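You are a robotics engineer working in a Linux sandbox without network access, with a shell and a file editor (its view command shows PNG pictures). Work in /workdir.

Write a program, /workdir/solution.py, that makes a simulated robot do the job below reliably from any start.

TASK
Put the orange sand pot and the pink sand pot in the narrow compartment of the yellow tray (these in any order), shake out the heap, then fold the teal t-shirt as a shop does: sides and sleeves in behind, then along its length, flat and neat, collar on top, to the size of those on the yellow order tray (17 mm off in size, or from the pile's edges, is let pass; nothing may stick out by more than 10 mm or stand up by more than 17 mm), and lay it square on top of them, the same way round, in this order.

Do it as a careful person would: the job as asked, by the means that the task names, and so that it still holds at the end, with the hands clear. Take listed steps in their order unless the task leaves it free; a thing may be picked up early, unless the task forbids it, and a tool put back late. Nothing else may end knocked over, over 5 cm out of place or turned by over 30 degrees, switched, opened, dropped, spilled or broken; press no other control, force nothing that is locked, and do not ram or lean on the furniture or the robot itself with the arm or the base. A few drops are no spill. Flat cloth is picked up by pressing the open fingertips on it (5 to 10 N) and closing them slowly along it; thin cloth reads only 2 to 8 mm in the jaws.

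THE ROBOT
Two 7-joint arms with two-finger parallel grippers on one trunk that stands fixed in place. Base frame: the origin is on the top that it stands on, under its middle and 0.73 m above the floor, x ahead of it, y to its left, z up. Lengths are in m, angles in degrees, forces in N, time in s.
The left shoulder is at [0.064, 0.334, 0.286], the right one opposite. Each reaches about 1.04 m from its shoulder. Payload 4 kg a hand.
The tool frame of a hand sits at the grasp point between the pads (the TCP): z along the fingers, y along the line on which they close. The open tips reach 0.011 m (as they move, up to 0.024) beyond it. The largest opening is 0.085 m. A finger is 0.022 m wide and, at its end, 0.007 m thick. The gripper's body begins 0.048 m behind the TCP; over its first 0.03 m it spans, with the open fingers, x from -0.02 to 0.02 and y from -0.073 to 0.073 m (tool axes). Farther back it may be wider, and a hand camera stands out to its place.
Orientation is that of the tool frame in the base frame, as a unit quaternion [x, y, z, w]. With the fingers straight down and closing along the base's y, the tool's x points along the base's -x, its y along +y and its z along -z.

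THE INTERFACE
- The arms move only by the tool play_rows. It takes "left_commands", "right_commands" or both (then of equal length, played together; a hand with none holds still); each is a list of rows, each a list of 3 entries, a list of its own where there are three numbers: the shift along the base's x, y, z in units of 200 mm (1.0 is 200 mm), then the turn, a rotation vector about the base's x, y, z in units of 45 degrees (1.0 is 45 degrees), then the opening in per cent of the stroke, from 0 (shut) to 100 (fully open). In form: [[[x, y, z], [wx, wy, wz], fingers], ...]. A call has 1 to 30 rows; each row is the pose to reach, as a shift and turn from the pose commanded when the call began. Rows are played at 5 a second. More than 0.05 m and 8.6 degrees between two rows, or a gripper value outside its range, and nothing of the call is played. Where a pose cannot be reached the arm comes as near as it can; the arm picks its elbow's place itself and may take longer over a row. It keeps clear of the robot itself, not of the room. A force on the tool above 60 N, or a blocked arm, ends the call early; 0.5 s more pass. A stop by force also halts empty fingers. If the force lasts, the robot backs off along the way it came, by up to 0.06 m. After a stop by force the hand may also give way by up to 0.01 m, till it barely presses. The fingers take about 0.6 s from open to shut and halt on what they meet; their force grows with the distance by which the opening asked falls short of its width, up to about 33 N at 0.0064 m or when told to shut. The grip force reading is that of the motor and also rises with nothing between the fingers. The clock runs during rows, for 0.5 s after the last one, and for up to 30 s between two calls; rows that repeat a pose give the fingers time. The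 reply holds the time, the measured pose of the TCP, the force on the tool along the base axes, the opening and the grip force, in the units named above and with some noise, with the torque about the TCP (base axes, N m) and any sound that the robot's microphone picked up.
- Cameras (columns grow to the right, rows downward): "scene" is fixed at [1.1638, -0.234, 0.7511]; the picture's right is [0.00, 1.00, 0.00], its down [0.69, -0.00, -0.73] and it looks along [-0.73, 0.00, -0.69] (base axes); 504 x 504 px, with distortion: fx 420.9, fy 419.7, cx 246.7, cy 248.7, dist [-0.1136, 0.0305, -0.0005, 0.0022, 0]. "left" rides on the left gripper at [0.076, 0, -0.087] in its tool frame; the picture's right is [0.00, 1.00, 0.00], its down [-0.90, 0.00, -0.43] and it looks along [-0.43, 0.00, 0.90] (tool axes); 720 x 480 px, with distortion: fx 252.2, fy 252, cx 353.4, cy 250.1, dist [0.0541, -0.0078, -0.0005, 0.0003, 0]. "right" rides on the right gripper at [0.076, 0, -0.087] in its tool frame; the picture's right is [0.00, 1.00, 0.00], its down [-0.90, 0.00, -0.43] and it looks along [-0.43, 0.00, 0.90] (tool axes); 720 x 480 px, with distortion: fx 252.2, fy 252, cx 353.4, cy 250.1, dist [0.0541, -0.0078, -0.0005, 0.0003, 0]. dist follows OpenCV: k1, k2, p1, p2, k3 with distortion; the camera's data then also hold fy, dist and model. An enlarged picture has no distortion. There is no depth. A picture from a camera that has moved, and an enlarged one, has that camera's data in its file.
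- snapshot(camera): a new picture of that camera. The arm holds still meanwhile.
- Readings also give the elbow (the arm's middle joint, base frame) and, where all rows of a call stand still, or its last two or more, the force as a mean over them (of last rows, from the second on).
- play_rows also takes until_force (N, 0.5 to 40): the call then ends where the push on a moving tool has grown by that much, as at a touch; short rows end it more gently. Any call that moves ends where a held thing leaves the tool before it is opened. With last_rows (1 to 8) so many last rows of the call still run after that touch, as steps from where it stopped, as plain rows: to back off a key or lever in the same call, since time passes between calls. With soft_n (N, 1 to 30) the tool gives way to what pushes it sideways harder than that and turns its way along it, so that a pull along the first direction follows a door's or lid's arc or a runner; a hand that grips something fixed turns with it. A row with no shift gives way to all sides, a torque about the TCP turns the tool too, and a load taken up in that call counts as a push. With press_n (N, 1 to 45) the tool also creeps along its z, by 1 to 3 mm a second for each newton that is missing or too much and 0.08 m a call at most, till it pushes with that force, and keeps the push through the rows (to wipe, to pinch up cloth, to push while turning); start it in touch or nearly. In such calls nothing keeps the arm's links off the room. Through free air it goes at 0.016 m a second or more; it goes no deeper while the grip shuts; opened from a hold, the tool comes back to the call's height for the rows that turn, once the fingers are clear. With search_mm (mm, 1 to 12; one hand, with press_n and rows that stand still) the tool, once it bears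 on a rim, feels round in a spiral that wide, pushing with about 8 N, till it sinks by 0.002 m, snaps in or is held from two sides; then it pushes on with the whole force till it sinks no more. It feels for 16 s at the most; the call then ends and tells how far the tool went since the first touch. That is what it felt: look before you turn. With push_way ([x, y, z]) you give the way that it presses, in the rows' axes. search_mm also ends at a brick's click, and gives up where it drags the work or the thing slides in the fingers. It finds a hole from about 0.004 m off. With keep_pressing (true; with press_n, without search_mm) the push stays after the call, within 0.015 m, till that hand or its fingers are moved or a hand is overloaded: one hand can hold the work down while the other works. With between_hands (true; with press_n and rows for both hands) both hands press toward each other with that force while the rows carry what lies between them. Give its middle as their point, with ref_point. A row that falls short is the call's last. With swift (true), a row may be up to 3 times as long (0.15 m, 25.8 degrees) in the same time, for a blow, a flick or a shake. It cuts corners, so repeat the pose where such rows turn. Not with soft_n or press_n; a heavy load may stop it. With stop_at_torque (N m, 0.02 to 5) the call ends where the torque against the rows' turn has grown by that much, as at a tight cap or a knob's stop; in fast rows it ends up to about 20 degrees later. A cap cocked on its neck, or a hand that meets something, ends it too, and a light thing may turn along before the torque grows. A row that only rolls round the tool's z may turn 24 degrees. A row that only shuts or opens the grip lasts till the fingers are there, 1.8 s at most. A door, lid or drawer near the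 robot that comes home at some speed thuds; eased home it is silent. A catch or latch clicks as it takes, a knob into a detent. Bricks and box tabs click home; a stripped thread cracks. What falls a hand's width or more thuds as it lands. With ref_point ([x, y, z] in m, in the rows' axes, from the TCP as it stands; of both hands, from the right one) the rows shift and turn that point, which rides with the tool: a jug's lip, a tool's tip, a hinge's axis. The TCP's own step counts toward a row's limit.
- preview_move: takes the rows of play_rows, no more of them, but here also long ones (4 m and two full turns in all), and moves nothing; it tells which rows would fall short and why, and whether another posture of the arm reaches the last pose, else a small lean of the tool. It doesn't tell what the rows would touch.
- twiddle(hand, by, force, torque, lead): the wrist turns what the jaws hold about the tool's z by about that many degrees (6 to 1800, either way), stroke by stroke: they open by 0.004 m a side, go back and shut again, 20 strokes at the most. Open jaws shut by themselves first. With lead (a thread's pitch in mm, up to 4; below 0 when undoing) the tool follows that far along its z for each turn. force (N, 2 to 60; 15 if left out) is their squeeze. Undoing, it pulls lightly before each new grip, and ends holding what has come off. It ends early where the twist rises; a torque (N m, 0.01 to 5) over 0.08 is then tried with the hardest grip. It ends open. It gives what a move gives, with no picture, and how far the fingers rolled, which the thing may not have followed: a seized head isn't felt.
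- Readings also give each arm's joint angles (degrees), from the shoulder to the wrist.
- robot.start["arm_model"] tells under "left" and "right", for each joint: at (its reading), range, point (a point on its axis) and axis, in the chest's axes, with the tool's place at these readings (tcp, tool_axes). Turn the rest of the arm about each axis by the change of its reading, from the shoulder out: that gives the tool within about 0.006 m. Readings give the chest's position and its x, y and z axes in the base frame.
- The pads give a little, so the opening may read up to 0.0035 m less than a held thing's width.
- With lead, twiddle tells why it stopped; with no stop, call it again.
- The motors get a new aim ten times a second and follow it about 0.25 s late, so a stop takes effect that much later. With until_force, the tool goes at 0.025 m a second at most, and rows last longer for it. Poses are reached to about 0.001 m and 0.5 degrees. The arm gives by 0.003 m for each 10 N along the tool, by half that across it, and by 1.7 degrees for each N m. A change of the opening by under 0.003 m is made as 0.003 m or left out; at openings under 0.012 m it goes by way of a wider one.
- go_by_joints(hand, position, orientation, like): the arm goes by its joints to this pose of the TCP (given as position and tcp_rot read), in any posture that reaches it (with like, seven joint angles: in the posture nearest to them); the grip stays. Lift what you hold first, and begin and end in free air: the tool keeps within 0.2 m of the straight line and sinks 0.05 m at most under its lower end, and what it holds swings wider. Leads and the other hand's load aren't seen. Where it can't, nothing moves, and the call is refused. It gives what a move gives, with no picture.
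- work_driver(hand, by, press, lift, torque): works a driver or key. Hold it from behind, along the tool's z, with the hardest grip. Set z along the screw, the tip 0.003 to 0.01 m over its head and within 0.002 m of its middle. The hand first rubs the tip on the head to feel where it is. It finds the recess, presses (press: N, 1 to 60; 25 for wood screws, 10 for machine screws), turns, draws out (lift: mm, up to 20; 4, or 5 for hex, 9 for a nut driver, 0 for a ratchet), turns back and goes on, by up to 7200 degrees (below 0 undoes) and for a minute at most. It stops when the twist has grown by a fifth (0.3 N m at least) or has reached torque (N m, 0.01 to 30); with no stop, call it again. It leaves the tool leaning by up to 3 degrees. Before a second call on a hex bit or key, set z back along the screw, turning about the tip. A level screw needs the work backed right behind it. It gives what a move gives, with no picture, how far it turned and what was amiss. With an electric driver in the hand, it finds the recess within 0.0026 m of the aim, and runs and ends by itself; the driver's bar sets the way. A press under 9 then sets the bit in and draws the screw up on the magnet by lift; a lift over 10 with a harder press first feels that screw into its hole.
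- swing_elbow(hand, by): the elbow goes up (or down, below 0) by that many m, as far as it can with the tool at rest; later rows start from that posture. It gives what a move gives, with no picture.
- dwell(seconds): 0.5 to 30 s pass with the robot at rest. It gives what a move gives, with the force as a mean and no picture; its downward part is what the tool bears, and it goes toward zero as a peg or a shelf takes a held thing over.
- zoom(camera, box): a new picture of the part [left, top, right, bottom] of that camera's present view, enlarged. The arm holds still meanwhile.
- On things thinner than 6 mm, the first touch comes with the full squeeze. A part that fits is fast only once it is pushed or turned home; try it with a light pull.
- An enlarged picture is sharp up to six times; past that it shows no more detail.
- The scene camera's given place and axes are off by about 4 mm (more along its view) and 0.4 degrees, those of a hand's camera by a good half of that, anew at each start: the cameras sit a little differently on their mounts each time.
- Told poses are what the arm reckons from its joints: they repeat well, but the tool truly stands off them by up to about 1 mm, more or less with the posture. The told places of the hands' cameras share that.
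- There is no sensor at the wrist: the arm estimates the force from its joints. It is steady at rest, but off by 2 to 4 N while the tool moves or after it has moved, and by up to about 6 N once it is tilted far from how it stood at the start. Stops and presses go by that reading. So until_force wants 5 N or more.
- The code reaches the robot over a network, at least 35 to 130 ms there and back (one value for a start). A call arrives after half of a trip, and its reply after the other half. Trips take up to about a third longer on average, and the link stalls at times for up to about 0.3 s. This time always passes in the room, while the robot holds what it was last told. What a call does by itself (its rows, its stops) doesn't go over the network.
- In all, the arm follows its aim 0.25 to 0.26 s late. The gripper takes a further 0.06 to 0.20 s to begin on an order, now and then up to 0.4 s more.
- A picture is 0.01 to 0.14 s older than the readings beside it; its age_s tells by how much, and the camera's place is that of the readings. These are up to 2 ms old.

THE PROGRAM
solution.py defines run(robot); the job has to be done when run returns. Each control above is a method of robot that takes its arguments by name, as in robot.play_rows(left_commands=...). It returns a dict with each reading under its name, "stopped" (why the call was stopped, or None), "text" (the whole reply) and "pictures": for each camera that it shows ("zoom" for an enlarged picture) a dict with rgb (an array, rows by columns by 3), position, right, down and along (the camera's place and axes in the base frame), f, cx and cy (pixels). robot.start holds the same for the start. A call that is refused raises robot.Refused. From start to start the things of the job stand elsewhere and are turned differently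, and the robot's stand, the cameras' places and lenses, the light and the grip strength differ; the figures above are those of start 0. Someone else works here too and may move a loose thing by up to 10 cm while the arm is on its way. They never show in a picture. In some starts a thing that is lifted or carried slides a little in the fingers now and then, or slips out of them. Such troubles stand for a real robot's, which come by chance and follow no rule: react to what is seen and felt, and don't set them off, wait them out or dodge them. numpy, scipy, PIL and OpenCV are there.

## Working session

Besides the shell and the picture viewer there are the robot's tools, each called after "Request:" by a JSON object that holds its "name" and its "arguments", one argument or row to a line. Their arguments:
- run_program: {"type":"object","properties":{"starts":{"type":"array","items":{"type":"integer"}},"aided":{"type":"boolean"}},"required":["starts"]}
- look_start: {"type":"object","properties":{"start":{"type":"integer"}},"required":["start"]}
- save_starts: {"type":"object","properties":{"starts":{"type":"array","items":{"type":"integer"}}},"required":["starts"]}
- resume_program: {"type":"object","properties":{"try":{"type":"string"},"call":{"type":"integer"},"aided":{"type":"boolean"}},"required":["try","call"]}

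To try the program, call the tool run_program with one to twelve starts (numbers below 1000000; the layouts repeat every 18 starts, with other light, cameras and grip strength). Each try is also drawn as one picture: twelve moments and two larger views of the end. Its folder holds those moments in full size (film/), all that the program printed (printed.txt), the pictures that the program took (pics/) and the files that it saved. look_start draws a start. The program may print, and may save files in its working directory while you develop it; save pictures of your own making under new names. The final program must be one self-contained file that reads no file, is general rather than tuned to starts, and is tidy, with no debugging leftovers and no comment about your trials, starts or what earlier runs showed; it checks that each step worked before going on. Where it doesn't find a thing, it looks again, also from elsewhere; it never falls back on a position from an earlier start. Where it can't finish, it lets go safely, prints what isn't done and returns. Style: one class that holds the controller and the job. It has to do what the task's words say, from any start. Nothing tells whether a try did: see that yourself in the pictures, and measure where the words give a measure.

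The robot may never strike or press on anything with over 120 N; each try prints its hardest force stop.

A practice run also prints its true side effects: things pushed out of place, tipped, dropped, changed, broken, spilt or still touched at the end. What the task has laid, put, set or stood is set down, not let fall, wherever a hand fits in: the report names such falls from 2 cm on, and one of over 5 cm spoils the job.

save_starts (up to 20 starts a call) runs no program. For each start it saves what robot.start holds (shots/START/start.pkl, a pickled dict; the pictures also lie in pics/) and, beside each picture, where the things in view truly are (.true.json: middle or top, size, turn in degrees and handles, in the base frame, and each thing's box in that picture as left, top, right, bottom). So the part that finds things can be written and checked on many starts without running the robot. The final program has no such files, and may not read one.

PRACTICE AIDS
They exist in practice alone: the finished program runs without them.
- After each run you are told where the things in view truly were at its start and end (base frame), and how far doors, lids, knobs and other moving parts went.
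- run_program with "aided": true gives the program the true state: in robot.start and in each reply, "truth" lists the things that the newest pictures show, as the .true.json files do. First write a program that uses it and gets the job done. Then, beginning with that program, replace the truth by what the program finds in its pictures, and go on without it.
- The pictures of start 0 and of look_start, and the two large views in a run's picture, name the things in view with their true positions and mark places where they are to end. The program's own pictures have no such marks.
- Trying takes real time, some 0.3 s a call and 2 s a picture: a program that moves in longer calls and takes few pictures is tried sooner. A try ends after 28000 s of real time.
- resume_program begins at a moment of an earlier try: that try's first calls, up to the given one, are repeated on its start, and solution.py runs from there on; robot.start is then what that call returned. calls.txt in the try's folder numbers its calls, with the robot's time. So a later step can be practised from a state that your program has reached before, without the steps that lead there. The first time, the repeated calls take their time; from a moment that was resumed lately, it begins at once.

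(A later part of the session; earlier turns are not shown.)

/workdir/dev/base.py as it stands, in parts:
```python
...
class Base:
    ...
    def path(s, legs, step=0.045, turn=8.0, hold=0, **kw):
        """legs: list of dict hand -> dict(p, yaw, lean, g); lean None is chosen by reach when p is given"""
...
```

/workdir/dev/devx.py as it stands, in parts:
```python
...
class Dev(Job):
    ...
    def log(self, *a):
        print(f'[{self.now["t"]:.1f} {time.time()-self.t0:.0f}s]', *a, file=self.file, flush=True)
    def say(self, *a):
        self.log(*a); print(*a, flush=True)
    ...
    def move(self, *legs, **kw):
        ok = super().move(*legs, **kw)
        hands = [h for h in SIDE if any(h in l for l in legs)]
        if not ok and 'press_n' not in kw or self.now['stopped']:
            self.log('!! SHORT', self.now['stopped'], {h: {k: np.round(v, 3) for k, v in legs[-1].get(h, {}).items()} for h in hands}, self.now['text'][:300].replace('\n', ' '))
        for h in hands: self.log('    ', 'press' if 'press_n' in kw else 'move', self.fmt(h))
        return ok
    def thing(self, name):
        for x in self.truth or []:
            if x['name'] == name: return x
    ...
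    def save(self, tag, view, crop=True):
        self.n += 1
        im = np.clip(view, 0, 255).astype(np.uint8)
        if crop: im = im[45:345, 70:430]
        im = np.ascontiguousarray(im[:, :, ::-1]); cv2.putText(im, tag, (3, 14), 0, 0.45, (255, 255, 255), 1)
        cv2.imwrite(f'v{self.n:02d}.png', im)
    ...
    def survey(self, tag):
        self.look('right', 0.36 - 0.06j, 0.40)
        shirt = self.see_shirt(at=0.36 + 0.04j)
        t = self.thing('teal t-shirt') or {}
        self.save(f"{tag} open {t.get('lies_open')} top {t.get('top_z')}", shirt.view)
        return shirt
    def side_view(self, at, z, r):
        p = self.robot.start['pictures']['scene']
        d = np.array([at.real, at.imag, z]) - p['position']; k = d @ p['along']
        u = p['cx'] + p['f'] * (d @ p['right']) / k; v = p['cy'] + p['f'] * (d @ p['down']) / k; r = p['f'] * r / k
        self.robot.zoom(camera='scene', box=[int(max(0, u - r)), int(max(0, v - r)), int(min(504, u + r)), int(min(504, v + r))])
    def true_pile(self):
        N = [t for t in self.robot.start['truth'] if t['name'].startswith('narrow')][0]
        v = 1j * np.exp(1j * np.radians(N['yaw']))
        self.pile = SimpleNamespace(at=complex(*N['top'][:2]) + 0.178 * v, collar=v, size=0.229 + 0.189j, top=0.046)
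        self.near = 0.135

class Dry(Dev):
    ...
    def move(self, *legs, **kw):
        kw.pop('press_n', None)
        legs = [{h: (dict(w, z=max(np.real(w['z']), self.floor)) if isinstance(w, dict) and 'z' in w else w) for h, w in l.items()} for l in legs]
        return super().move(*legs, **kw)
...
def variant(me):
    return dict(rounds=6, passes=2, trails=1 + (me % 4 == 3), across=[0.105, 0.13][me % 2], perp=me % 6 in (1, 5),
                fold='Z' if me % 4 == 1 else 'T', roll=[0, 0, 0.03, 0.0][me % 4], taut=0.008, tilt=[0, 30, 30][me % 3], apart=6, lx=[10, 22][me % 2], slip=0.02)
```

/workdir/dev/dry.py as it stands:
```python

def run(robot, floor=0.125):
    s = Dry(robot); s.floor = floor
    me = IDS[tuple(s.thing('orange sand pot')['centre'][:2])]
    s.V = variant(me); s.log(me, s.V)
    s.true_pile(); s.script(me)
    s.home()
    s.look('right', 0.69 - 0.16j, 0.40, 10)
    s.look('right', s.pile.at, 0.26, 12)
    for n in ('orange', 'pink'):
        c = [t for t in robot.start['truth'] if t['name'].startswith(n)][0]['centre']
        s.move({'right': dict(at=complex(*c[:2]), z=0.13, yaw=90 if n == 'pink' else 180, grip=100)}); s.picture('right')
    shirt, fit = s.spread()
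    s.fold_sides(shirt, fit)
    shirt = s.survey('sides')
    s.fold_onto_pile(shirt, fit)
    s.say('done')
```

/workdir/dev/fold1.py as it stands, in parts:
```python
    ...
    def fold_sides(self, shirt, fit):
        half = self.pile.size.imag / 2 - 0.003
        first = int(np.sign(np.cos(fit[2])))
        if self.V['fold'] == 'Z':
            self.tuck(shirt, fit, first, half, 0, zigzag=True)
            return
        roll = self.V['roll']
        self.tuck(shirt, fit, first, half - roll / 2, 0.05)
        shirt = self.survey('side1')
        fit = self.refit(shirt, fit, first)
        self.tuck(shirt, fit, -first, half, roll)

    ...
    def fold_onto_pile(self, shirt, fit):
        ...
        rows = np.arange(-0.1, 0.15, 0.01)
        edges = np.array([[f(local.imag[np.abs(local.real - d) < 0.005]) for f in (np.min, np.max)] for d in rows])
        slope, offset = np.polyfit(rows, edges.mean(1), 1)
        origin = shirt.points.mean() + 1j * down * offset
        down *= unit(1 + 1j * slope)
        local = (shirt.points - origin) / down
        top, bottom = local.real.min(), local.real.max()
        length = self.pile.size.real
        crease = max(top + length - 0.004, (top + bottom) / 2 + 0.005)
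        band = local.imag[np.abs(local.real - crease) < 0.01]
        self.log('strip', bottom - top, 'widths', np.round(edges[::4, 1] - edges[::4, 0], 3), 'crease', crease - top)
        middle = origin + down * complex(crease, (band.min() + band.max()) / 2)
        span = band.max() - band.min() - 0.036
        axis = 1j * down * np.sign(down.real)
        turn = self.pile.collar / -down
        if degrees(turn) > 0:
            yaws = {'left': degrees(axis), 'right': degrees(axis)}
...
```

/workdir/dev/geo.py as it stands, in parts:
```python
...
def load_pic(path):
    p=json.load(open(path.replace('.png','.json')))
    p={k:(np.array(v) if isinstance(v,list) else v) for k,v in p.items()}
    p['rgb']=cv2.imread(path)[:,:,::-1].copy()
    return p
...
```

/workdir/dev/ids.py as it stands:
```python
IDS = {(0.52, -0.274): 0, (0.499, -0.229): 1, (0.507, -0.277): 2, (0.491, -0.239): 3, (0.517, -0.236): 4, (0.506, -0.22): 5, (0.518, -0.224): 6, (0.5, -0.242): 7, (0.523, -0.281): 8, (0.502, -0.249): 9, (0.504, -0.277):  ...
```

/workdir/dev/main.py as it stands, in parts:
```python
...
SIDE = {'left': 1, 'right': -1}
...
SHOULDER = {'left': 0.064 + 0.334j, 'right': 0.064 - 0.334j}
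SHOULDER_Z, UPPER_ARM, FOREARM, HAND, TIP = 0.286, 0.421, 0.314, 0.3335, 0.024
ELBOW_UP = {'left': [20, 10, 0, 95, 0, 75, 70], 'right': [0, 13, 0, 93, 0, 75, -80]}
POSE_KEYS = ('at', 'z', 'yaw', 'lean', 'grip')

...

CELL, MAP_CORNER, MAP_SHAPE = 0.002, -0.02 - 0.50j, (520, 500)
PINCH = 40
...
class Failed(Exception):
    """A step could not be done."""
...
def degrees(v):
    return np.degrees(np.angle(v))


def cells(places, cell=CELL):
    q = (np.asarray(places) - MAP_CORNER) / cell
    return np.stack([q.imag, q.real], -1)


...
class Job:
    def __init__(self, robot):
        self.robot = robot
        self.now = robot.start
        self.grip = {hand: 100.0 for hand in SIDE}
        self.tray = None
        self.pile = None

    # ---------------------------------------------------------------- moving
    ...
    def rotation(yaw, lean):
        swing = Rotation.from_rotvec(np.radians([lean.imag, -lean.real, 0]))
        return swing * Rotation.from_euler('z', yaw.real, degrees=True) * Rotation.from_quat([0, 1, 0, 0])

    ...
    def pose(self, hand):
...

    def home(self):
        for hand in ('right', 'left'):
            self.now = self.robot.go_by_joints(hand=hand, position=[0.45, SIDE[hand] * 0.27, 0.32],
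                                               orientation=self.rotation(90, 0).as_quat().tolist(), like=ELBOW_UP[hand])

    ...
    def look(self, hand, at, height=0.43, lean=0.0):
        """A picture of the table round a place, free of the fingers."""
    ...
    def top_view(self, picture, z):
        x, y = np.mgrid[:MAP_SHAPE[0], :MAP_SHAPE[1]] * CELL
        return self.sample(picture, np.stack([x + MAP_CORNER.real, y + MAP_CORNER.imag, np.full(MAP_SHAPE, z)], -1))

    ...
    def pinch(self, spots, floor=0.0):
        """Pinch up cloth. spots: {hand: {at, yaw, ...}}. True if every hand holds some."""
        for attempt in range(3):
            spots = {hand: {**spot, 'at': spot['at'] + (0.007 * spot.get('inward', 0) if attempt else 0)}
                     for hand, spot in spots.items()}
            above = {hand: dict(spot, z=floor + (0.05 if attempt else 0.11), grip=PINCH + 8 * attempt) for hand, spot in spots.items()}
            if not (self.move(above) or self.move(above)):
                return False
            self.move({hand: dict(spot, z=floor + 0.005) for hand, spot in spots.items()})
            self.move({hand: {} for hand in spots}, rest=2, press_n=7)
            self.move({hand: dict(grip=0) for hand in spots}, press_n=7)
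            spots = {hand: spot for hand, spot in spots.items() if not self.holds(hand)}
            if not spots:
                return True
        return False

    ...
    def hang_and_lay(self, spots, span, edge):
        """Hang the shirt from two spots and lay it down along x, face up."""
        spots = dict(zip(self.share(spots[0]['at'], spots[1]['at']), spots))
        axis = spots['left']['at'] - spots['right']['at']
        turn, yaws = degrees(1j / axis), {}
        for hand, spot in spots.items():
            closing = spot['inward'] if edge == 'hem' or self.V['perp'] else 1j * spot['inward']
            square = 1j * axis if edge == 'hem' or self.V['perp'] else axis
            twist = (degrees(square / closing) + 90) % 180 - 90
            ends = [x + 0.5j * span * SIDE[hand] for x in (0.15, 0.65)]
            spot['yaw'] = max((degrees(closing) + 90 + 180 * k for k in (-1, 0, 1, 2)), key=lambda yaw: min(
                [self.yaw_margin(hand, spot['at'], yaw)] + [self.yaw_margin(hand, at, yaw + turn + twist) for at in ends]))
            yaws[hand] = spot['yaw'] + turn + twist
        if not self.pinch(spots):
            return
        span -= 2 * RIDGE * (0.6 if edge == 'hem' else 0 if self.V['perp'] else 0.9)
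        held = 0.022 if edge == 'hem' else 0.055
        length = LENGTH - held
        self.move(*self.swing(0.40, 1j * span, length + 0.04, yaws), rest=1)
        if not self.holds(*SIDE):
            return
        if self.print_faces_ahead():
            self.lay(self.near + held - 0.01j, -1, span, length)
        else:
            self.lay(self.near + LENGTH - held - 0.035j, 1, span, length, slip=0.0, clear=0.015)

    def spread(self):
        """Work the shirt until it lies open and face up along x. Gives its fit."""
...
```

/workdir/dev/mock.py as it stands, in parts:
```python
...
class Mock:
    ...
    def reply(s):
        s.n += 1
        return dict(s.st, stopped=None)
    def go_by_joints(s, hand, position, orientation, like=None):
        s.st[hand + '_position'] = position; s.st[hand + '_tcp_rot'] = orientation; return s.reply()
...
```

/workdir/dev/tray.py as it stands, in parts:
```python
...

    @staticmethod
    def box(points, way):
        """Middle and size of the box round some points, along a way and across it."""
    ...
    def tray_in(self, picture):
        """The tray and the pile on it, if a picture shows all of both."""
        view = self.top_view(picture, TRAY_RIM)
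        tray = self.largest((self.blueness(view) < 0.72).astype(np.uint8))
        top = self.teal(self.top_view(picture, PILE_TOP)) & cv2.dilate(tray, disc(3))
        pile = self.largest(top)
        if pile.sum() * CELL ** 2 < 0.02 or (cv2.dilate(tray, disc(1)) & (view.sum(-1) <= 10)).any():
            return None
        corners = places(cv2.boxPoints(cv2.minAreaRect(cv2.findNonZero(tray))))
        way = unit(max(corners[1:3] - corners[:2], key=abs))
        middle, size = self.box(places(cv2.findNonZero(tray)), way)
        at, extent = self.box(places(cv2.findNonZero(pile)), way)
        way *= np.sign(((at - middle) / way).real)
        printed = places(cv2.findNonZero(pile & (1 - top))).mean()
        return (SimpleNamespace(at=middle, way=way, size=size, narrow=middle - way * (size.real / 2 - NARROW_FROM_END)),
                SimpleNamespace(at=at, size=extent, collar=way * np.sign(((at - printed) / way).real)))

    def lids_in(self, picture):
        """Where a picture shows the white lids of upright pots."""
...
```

```bash
cd /workdir; cat shots/1/pics/*scene.true.json | python3 -c "
import json,sys
for t in json.load(sys.stdin)['things']: print(t)"; cat shots/1/pics/*right.true.json | python3 -c "
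import json,sys
for t in json.load(sys.stdin)['things']: print(t)"; sed -n 1,60p dev/e2.py; cat dev/mock.py dev/t5.py
```

```text
{'name': 'orange sand pot', 'centre': [0.499, -0.229, 0.022], 'size': [0.044, 0.044, 0.044], 'yaw': -12.0, 'tilt': 0, 'foot_top_z': [0.0, 0.044], 'box': [224, 274, 242, 297]}
{'name': 'narrow compartment of the yellow tray', 'top': [0.701, -0.303, 0.004], 'size': [0.216, 0.078], 'yaw': -7.0}
{'name': 'pink sand pot', 'centre': [0.51, -0.14, 0.022], 'size': [0.044, 0.044, 0.044], 'yaw': -14.0, 'tilt': 0, 'foot_top_z': [0.0, 0.044], 'box': [259, 265, 276, 288]}
{'name': 'teal t-shirt', 'centre': [0.235, -0.159, 0.032], 'corners': [[0.352, -0.112, 0.008], [0.279, -0.061, 0.002], [0.135, -0.23, 0.004], [0.184, -0.26, 0.004]], 'top_z': 0.111, 'own_corners': [[0.239, -0.238, 0.001], [0.23, -0.166, 0.001], [0.333, -0.11, 0.001], [0.158, -0.214, 0.001]], 'lies_open': 0.2, 'neck': [0.257, -0.075, 0.005], 'box': [183, 176, 257, 237]}
{'name': 'batik mat', 'centre': [0.692, 0.18, 0.024], 'corners': [[0.802, 0.157, 0.001], [0.759, 0.262, 0.007], [0.599, 0.17, 0.005], [0.664, 0.072, 0.017]], 'top_z': 0.077, 'own_corners': [[0.651, 0.261, 0.001], [0.789, 0.179, 0.003], [0.74, 0.238, 0.024], [0.624, 0.122, 0.001]], 'lies_open': 0.22, 'box': [366, 259, 451, 330]}
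{'name': 'folded teal t-shirt', 'centre': [0.723, -0.126, 0.035], 'size': [0.189, 0.229, 0.021], 'yaw': -6.0, 'tilt': 0, 'foot_top_z': [0.025, 0.046], 'box': [259, 299, 368, 391]}
{'name': 'folded teal t-shirt', 'centre': [0.721, -0.128, 0.014], 'size': [0.189, 0.229, 0.021], 'yaw': -7.0, 'tilt': 0, 'foot_top_z': [0.004, 0.025], 'box': [258, 328, 365, 394]}
{'name': 'yellow order tray', 'centre': [0.717, -0.168, 0.008], 'size': [0.23, 0.36, 0.016], 'yaw': -7.0, 'tilt': 0, 'foot_top_z': [0.0, 0.016], 'box': [208, 291, 389, 425]}
{'name': 'orange sand pot', 'centre': [0.499, -0.229, 0.022], 'size': [0.044, 0.044, 0.044], 'yaw': -12.0, 'tilt': 0, 'foot_top_z': [0.0, 0.044], 'box': [424, 235, 457, 269]}
{'name': 'narrow compartment of the yellow tray', 'top': [0.701, -0.303, 0.004], 'size': [0.216, 0.078], 'yaw': -7.0}
{'name': 'pink sand pot', 'centre': [0.51, -0.14, 0.022], 'size': [0.044, 0.044, 0.044], 'yaw': -14.0, 'tilt': 0, 'foot_top_z': [0.0, 0.044], 'box': [475, 240, 514, 275]}
{'name': 'teal t-shirt', 'centre': [0.235, -0.159, 0.032], 'corners': [[0.352, -0.112, 0.008], [0.279, -0.061, 0.002], [0.135, -0.23, 0.004], [0.184, -0.26, 0.004]], 'top_z': 0.111, 'own_corners': [[0.239, -0.238, 0.001], [0.23, -0.166, 0.001], [0.333, -0.11, 0.001], [0.158, -0.214, 0.001]], 'lies_open': 0.2, 'neck': [0.257, -0.075, 0.005], 'box': [443, -11, 661, 156]}
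{'name': 'batik mat', 'centre': [0.692, 0.18, 0.024], 'corners': [[0.802, 0.157, 0.001], [0.759, 0.262, 0.007], [0.599, 0.17, 0.005], [0.664, 0.072, 0.017]], 'top_z': 0.077, 'own_corners': [[0.651, 0.261, 0.001], [0.789, 0.179, 0.003], [0.74, 0.238, 0.024], [0.624, 0.122, 0.001]], 'lies_open': 0.22, 'box': [585, 296, 715, 381]}
{'name': 'folded teal t-shirt', 'centre': [0.723, -0.126, 0.035], 'size': [0.189, 0.229, 0.021], 'yaw': -6.0, 'tilt': 0, 'foot_top_z': [0.025, 0.046], 'box': [415, 321, 545, 391]}
{'name': 'folded teal t-shirt', 'centre': [0.721, -0.128, 0.014], 'size': [0.189, 0.229, 0.021], 'yaw': -7.0, 'tilt': 0, 'foot_top_z': [0.004, 0.025], 'box': [412, 308, 536, 373]}
{'name': 'yellow order tray', 'centre': [0.717, -0.168, 0.008], 'size': [0.23, 0.36, 0.016], 'yaw': -7.0, 'tilt': 0, 'foot_top_z': [0.0, 0.016], 'box': [359, 286, 566, 385]}
def run(robot):
    s = Base(robot)
    def tr(tag):
        t = s.thing('teal t-shirt'); s.log(tag, t)
    def zoomat(cam, P, half):
        p = s.snap(cam)
        d = np.array(P) - p['position']; z = d @ p['along']
        u = p['cx'] + p['f'] * (d @ p['right']) / z; v = p['cy'] + p['f'] * (d @ p['down']) / z
        w = p['f'] * half / z
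        H, W = p['rgb'].shape[:2]
        r = robot.zoom(camera=cam, box=[int(max(0, u - w)), int(max(0, v - w)), int(min(W, u + w)), int(min(H, v + w))])
        q = r['pictures']['zoom']
        print({k: (v if k != 'rgb' else v.shape) for k, v in q.items()})
    zoomat('right', [0.235, -0.16, 0.03], 0.15)
    zoomat('scene', [0.74, -0.12, 0.02], 0.17)
    s.path([{'right': ([0.225, -0.165, 0.16], down(0), 100)}, {'right': ([0.225, -0.165, 0.075],), 'step': 0.03}])
    s.go('right', g=0)
    s.state('grip')
    s.path([{'right': ([0.25, -0.15, 0.3],)}, {'right': ([0.35, -0.05, 0.55],), 'left': ([0.35, 0.35, 0.3], down(-90, 45, -90))}], hold=3)
    s.state('up')
    s.snap('scene'); s.snap('left'); s.snap('right')
    print(s.truth)
    s.log('done')
import numpy as np, pickle, json
from scipy.spatial.transform import Rotation as Rot
class Refused(Exception): pass
SH = {'left': np.array([0.064, 0.334, 0.286]), 'right': np.array([0.064, -0.334, 0.286])}
def margins(h, p, r):
    z = r.apply([0, 0, 1]); w = p - 0.3095 * z - SH[h]; d = np.linalg.norm(w)
    if not 0.15 < d < 0.733: return d, 180, 0, w + SH[h], SH[h]
    u = w / d; up = np.array([0, 0, 1.0]) - u * u[2]; up /= np.linalg.norm(up)
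    a = (0.421 ** 2 - 0.314 ** 2 + d * d) / (2 * d); e = a * u + np.sqrt(0.421 ** 2 - a * a) * up
    f = w - e; n = np.cross(up, u); x = r.apply([1, 0, 0])
    ref = -np.cross(n, z); q7 = np.degrees(np.arctan2(x @ np.cross(z, ref), x @ ref))
    return d, np.degrees(np.arccos(f @ z / 0.314)), q7, w + SH[h], e + SH[h]
def balls(h, p, r):
    d, q6, q7, w, e = margins(h, p, r)
    B = [(SH[h] + (e - SH[h]) * t, 0.05) for t in np.linspace(0, 1, 8)] + [(e + (w - e) * t, 0.045) for t in np.linspace(0, 1, 8)]
    B += [(p + r.apply([0, 0, -k]), 0.043) for k in np.linspace(0.09, 0.3, 7)] + [(p + r.apply([0.076, 0, -0.087]), 0.022), (p + r.apply([0.05, 0, -0.17]), 0.03)]
    B += [(p + r.apply([0, k, -0.06]), 0.02) for k in (-0.045, 0, 0.045)] + [(SH[h] * [1, 1, k], 0.05) for k in (0.1, 0.4, 0.7)]
    return np.array([b[0] for b in B]), np.array([b[1] for b in B])
class Mock:
    Refused = Refused
    def __init__(s, i):
        s.start = pickle.load(open(f'/workdir/shots/{i}/start.pkl', 'rb'))
        s.start['truth'] = json.load(open(f'/workdir/shots/{i}/pics/000_scene.true.json'))['things']
        s.st = dict(s.start); s.n = 0
    def reply(s):
        s.n += 1
        return dict(s.st, stopped=None)
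    def go_by_joints(s, hand, position, orientation, like=None):
        s.st[hand + '_position'] = position; s.st[hand + '_tcp_rot'] = orientation; return s.reply()
    def play_rows(s, left_commands=None, right_commands=None, **kw):
        import traceback
        who = [f.name for f in traceback.extract_stack() if f.name not in ('move', 'play_rows', '<module>', 'run')][-2:]
        tr = {}; warn = {}
        if left_commands and right_commands: assert len(left_commands) == len(right_commands)
        for h, rows in (('left', left_commands), ('right', right_commands)):
            if not rows: continue
            assert 1 <= len(rows) <= 30
            json.dumps(rows)
            p0 = np.array(s.st[h + '_position']); r0 = Rot.from_quat(s.st[h + '_tcp_rot']); pp, rr = p0, r0
            m = 3 if kw.get('swift') else 1
            tr[h] = []
            for d, w, g in rows:
                p = p0 + 0.2 * np.array(d); r = Rot.from_rotvec(np.radians(45 * np.array(w))) * r0
                assert np.linalg.norm(p - pp) <= 0.05 * m and np.degrees((r * rr.inv()).magnitude()) <= 8.6 * m and 0 <= g <= 100, (h, p - pp, np.degrees((r * rr.inv()).magnitude()))
                pp, rr = p, r; tr[h].append((p, r))
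                dd, q6, q7, w, e = margins(h, p, r)
                if not (0.247 < dd < 0.728 and q6 < 114): warn['reach' + h] = (p.round(3), round(dd, 3), round(q6))
                if abs(q7) > 168: warn['q7' + h] = (p.round(3), round(q7))
                if h == 'left' and max(e[1], w[1]) > 0.40: warn['wall'] = (p.round(3), e.round(2), w.round(2))
            s.st[h + '_position'] = pp.tolist(); s.st[h + '_tcp_rot'] = rr.as_quat().tolist(); s.st[h + '_finger_gap'] = max(0.004, g * 0.00085)
            n = len(rows)
        worst = 0.025
        for k in range(n):
            (a, ra), (b, rb) = [balls(h, *(tr[h][k] if h in tr else (np.array(s.st[h + '_position']), Rot.from_quat(s.st[h + '_tcp_rot'])))) for h in ('left', 'right')]
            D = np.linalg.norm(a[:, None] - b, axis=-1) - ra[:, None] - rb
            if D.min() < worst: worst = D.min(); warn['arms'] = (round(float(worst), 3), tuple(int(v) for v in np.unravel_index(D.argmin(), D.shape)), a[16].round(2), b[16].round(2))
        if warn: print('  !!', s.n, who, warn)
        s.st['t'] += 0.2 * n + 0.6
        return s.reply()
    def snapshot(s, camera): return s.reply()
    def dwell(s, seconds): return s.reply()
    def zoom(s, camera, box):
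        r = s.reply(); r['pictures'] = {'zoom': s.start['pictures'][camera]}; return r
import sys,os; sys.path[:0]=['/workdir','/workdir/dev']; os.chdir('/workdir/tmp')
import solution as S, mock
for i in map(int,sys.argv[1:]):
    print('=====',i); m=mock.Mock(i); S.run(m,0.0); print(m.st['t'],m.n); os.system('grep -E "] pass|SHORT|strip|refit" log.txt | cut -c1-200')
```

```bash
cd /workdir/dev; python3 - <<'E'
s=open('main.py').read()
s=s.replace("""ELBOW_UP = {'left': [20, 10, 0, 95, 0, 75, 70], 'right': [0, 13, 0, 93, 0, 75, -80]}
""","")
s=s.replace("""CELL, MAP_CORNER""","""POT, TRAY_RIM, TRAY_FLOOR, NARROW_FROM_END, PILE_EDGE, PILE_TOP = 0.044, 0.016, 0.004, 0.045, 0.033, 0.046

CELL, MAP_CORNER""",1)
s=s.replace("""        self.tray = None
        self.pile = None
""","""        self.wood = self.tray = self.pile = None
""")
old=s[s.index("    def home(self):"):s.index("    @staticmethod\n    def aside")]
s=s.replace(old,'''    def ready(self, hand, yaw):
        """Go by the joints to a posture with the elbow on top, from which rows reach the whole table."""
        at, yaw = 0.45 + 0.27j * SIDE[hand], np.clip(yaw, 25, 335)
        bearing = degrees(at - SHOULDER[hand])
        like = [-SIDE[hand] * bearing, 13, 0, 93, 0, 75, SIDE[hand] * (180 + bearing - yaw)]
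        self.now = self.robot.go_by_joints(hand=hand, position=[at.real, at.imag, 0.3], like=[float(q) for q in like],
                                           orientation=self.rotation(yaw, 0).as_quat().tolist())

''')
s=s.replace('''        for attempt in range(3):
            spots = {hand: {**spot''','''        for hand, spot in spots.items():
            self.ready(hand, spot['yaw'])
        for attempt in range(3):
            spots = {hand: {**spot''')
open('main.py','w').write(s)
s=open('tray.py').read()
s=s.replace("self.top_view(picture, PILE_TOP)","self.top_view(picture, PILE_EDGE)")
s=s.replace("SimpleNamespace(at=at, size=extent, collar","SimpleNamespace(at=at, size=extent, top=PILE_TOP, collar")
s+='''
    def see_tray(self):
        """Find the tray and the pile, looking again from elsewhere if need be. Gives the picture."""
        for at in (self.tray.at - 0.05 if self.tray else 0.69 - 0.16j, 0.6 - 0.2j, 0.72 - 0.02j, 0.55 + 0.1j):
            picture = self.look('right', at, 0.40, 10)
            found = self.tray_in(picture)
            if found:
                self.tray, self.pile = found
                return picture
        raise Failed('the yellow tray with its pile is nowhere to be seen')

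    def stowed(self, lid):
        local = (lid - self.tray.narrow) / self.tray.way
        return abs(local.real) < NARROW_FROM_END - 0.02 and abs(local.imag) < self.tray.size.imag / 2 - 0.015

    def put_pots(self):
        inward = None
        for attempt in range(7):
            lids = self.lids_in(self.see_tray())
            stowed = [lid for lid in lids if self.stowed(lid)]
            if len(stowed) == 2:
                return
            loose = [lid for lid in lids if not self.stowed(lid)]
            for at in (0.48 - 0.2j, 0.45 + 0.1j):
                loose = loose or [lid for lid in self.lids_in(self.look('right', at)) if not self.stowed(lid)]
            if not loose:
                raise Failed('a sand pot is nowhere to be seen')
            inward = 1j * self.tray.way * np.sign((1j * self.tray.way).real)
            mouth = self.tray.narrow - inward * (self.tray.size.imag / 2 + POT)
            slot = self.tray.narrow + inward * 0.045 * (-1 if any(((lid - self.tray.narrow) / inward).real > 0 for lid in stowed) else 1)
            if self.take_pot(min(loose, key=lambda lid: abs(lid - mouth)), inward):
                self.set_pot(mouth, slot, inward)
        raise Failed('the sand pots are not both in the narrow compartment')

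    def take_pot(self, at, closing):
        yaw = degrees(closing) + 90
        for attempt in range(3):
            self.move({'right': dict(at=at, z=0.12, yaw=yaw, grip=100)}, rest=1)
            lids = sorted(self.lids_in(self.picture('right')), key=lambda lid: abs(lid - at))
            if not lids or self.stowed(lids[0]):
                return False
            moved, at = abs(lids[0] - at), lids[0]
            if moved < 0.012:
                break
        if any(abs(lid - at) < 0.11 and abs(((lid - at) / closing).imag) < 0.04 for lid in lids[1:]):
            yaw += 90
        self.move({'right': dict(at=at, z=POT + 0.015, yaw=yaw, grip=90)})
        if self.move({'right': dict(at=at, z=0.011)}, until_force=15):
            self.move({'right': dict(grip=0)})
            if abs(self.now['right_finger_gap'] - POT) < 0.006:
                return True
        self.move({'right': dict(grip=90)})
        self.move({'right': dict(z=0.12)})
        return False

    def set_pot(self, mouth, slot, along):
        """Carry the pot just clear of the rim into the compartment, and set it down."""
        grasp = self.pose('right')[1].real
        self.move({'right': dict(z=grasp + 0.006)}, {'right': dict(at=mouth, z=grasp + 0.008, yaw=degrees(along) + 90)},
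                  {'right': dict(z=grasp + TRAY_RIM + 0.009)}, step=0.03)
        if self.now['right_finger_gap'] > POT / 2:
            self.move({'right': dict(at=slot)}, step=0.03)
        if self.now['right_finger_gap'] > POT / 2:
            self.move({'right': dict(z=grasp + TRAY_FLOOR - 0.001)}, until_force=15)
        self.move({'right': dict(grip=72)})
        self.move({'right': dict(z=0.12)})
'''
s=s.replace("        inward = None\n","")
open('tray.py','w').write(s)
s=open('dry.py').read()
s=s.replace("s.home()","s.ready('right',180); s.ready('left',90)")
open('dry.py','w').write(s)
E
cat > real.py <<'E'

def run(robot):
    import traceback
    s = Dev(robot)
    me = IDS[tuple(s.thing('orange sand pot')['centre'][:2])]
    s.V = variant(me); s.log(me, s.V); s.near = 0.135
    try:
        s.ready('right', 180); s.ready('left', 90)
        s.put_pots(); s.log('POTS DONE', s.tray, s.pile)
        shirt, fit = s.spread(); s.log('SPREAD DONE')
        s.fold_sides(shirt, fit); s.log('SIDES DONE')
        s.see_tray()
        shirt = s.survey('sides')
        s.fold_onto_pile(shirt, fit); s.log('PILE DONE')
        s.final('laid')
        s.pat()
        s.final('patted')
    except Exception:
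        s.say(traceback.format_exc()[-600:])
    s.say('done')
E
python3 - <<'E'
s=open('/workdir/dev/devx.py').read()
s=s.replace("    def true_pile(self):","""    def final(self, tag):
        self.look('right', self.pile.at - 0.06j, 0.30, 12)
        p = self.look('right', self.pile.at + 0.03j, 0.30, 12)
        t = self.thing('teal t-shirt') or {}
        self.say(tag, t)
        im = self.top_view(p, 0.055)
        c = np.array([1 + 1j, 1 - 1j, -1 - 1j, -1 + 1j]); z = self.pile.size / 2
        cv2.polylines(im, [np.round(cells(self.pile.at + self.pile.collar * (c.real * z.real + 1j * c.imag * z.imag))).astype(np.int32)], True, (255, 0, 0))
        self.save(f"{tag} top {t.get('top_z')}", cv2.resize(im[300:450, 110:290], None, fx=2, fy=2), False)
        self.side_view(self.pile.at, 0.06, 0.17)
    def pat(self):
        legs = []
        for a in (-0.095, 0.085):
            for b in (-0.07, 0.07):
                at = self.pile.at + self.pile.collar * complex(a, b)
                legs += [{'right': dict(at=at, z=0.125, yaw=degrees(self.pile.collar) + 90, grip=0)}, {'right': dict(z=0.064)}, {'right': dict(z=0.125)}]
        self.move(*legs)
    def true_pile(self):""")
open('/workdir/dev/devx.py','w').write(s)
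E
cat main.py tray.py fold1.py ids.py devx.py dry.py > ../solution.py; python3 t5.py 0 3 5 2>&1 | cut -c1-220
```

```text
===== 0
done
[50.0 1s] pass shoulders [np.complex128(0.402-0.18j), np.complex128(0.522-0.023j)] 0.19522687161617674
[69.4 1s] pass hem [np.complex128(0.557+0.141j), np.complex128(0.557-0.141j)] 0.2820588745030697
[105.8 2s] refit 0.9971264367816092 [0.35516764 0.02984929 3.13812558 0.09      ]
[122.2 2s] strip 0.4340000088485854 widths [0.19 0.19 0.19 0.19 0.19 0.19 0.19] crease 0.225
138.60000000000002 101
===== 3
  !! 106 ['fold_onto_pile'] {'arms': (0.015, (16, 23), array([0.76, 0.05, 0.39]), array([ 0.64, -0.01,  0.39]))}
  !! 108 ['fold_onto_pile'] {'arms': (0.016, (16, 23), array([0.76, 0.04, 0.38]), array([ 0.64, -0.02,  0.38]))}
  !! 110 ['fold_onto_pile', 'release'] {'arms': (0.024, (27, 23), array([ 0.74, -0.18,  0.15]), array([ 0.62, -0.27,  0.16]))}
done
[67.8 1s] pass hem [np.complex128(0.557+0.141j), np.complex128(0.557-0.141j)] 0.2820588745030697
[87.6 1s] pass shoulders [np.complex128(0.515-0.121j), np.complex128(0.513+0.125j)] 0.24522687161617676
[122.4 2s] refit 0.9936868239049477 [ 0.35580075  0.02980527 -0.002       0.09      ]
[138.6 2s] strip 0.4340000949932554 widths [0.19 0.19 0.19 0.19 0.19 0.19 0.19] crease 0.225
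155.20000000000002 112
===== 5
done
[49.8 1s] pass hem [np.complex128(0.557+0.141j), np.complex128(0.557-0.141j)] 0.2820588745030697
[69.8 1s] pass shoulders [np.complex128(0.197+0.125j), np.complex128(0.195-0.12j)] 0.24522687161617676
[109.0 2s] strip 0.4340000088485854 widths [0.19 0.19 0.19 0.19 0.19 0.19 0.19] crease 0.225
125.00000000000001 87
```

```bash
cd /workdir/dev; sed -i 's/half = self.pile.size.imag \/ 2 - 0.003/half = self.pile.size.imag \/ 2/; s/crease = max(top + length - 0.004,/crease = max(top + length,/' fold1.py; sed -i 's/rounds=6/rounds=5/' devx.py
cat > t6.py <<'E'
import sys,os,glob; sys.path[:0]=['/workdir','/workdir/dev']; os.chdir('/workdir/tmp')
import solution as S, mock, numpy as np
from geo import load_pic
for i in map(int,sys.argv[1:]):
    m=mock.Mock(i); fs=sorted(glob.glob(f'/workdir/runs/007_start{i}/pics/*zoom.png'))
    q=[load_pic(fs[k]) for k in (0,2,0,2,0,2,0,2,0,2,0,2,0,2,0,2)]
    def zoom(camera,box):
        r=m.reply(); r['pictures']={'zoom':q.pop(0)}; return r
    m.zoom=zoom
    pr=m.play_rows
    def play(**k):
        r=pr(**k)
        if r['right_finger_gap']<0.01: r['right_finger_gap']=m.st['right_finger_gap']=0.043
        return r
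    m.play_rows=play
    s=S.Dev(m); s.ready('right',180); s.ready('left',90)
    try: s.put_pots()
    except S.Failed as e: print(e)
    s.final('x'); s.pat()
    os.system('head -14 log.txt | cut -c1-110')
E
cat main.py tray.py fold1.py ids.py devx.py real.py > ../solution.py; python3 t6.py 0 2>&1 | cut -c1-220
```

```text
the sand pots are not both in the narrow compartment
x {'name': 'teal t-shirt', 'centre': [0.235, -0.159, 0.032], 'corners': [[0.352, -0.112, 0.008], [0.279, -0.061, 0.002], [0.135, -0.23, 0.004], [0.184, -0.26, 0.004]], 'top_z': 0.111, 'own_corners': [[0.239, -0.238, 0.00
Traceback (most recent call last):
  File "/workdir/dev/t6.py", line 19, in <module>
    s.final('x'); s.pat()
    ~~~~~~~^^^^^
  File "/workdir/solution.py", line 850, in final
    self.side_view(self.pile.at, 0.06, 0.17)
    ~~~~~~~~~~~~~~^^^^^^^^^^^^^^^^^^^^^^^^^^
  File "/workdir/solution.py", line 840, in side_view
    self.robot.zoom(camera='scene', box=[int(max(0, u - r)), int(max(0, v - r)), int(min(504, u + r)), int(min(504, v + r))])
    ~~~~~~~~~~~~~~~^^^^^^^^^^^^^^^^^^^^^^^^^^^^^^^^^^^^^^^^^^^^^^^^^^^^^^^^^^^^^^^^^^^^^^^^^^^^^^^^^^^^^^^^^^^^^^^^^^^^^^^^^^
  File "/workdir/dev/t6.py", line 8, in zoom
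    r=m.reply(); r['pictures']={'zoom':q.pop(0)}; return r
                                       ~~~~~^^^
IndexError: pop from empty list
```

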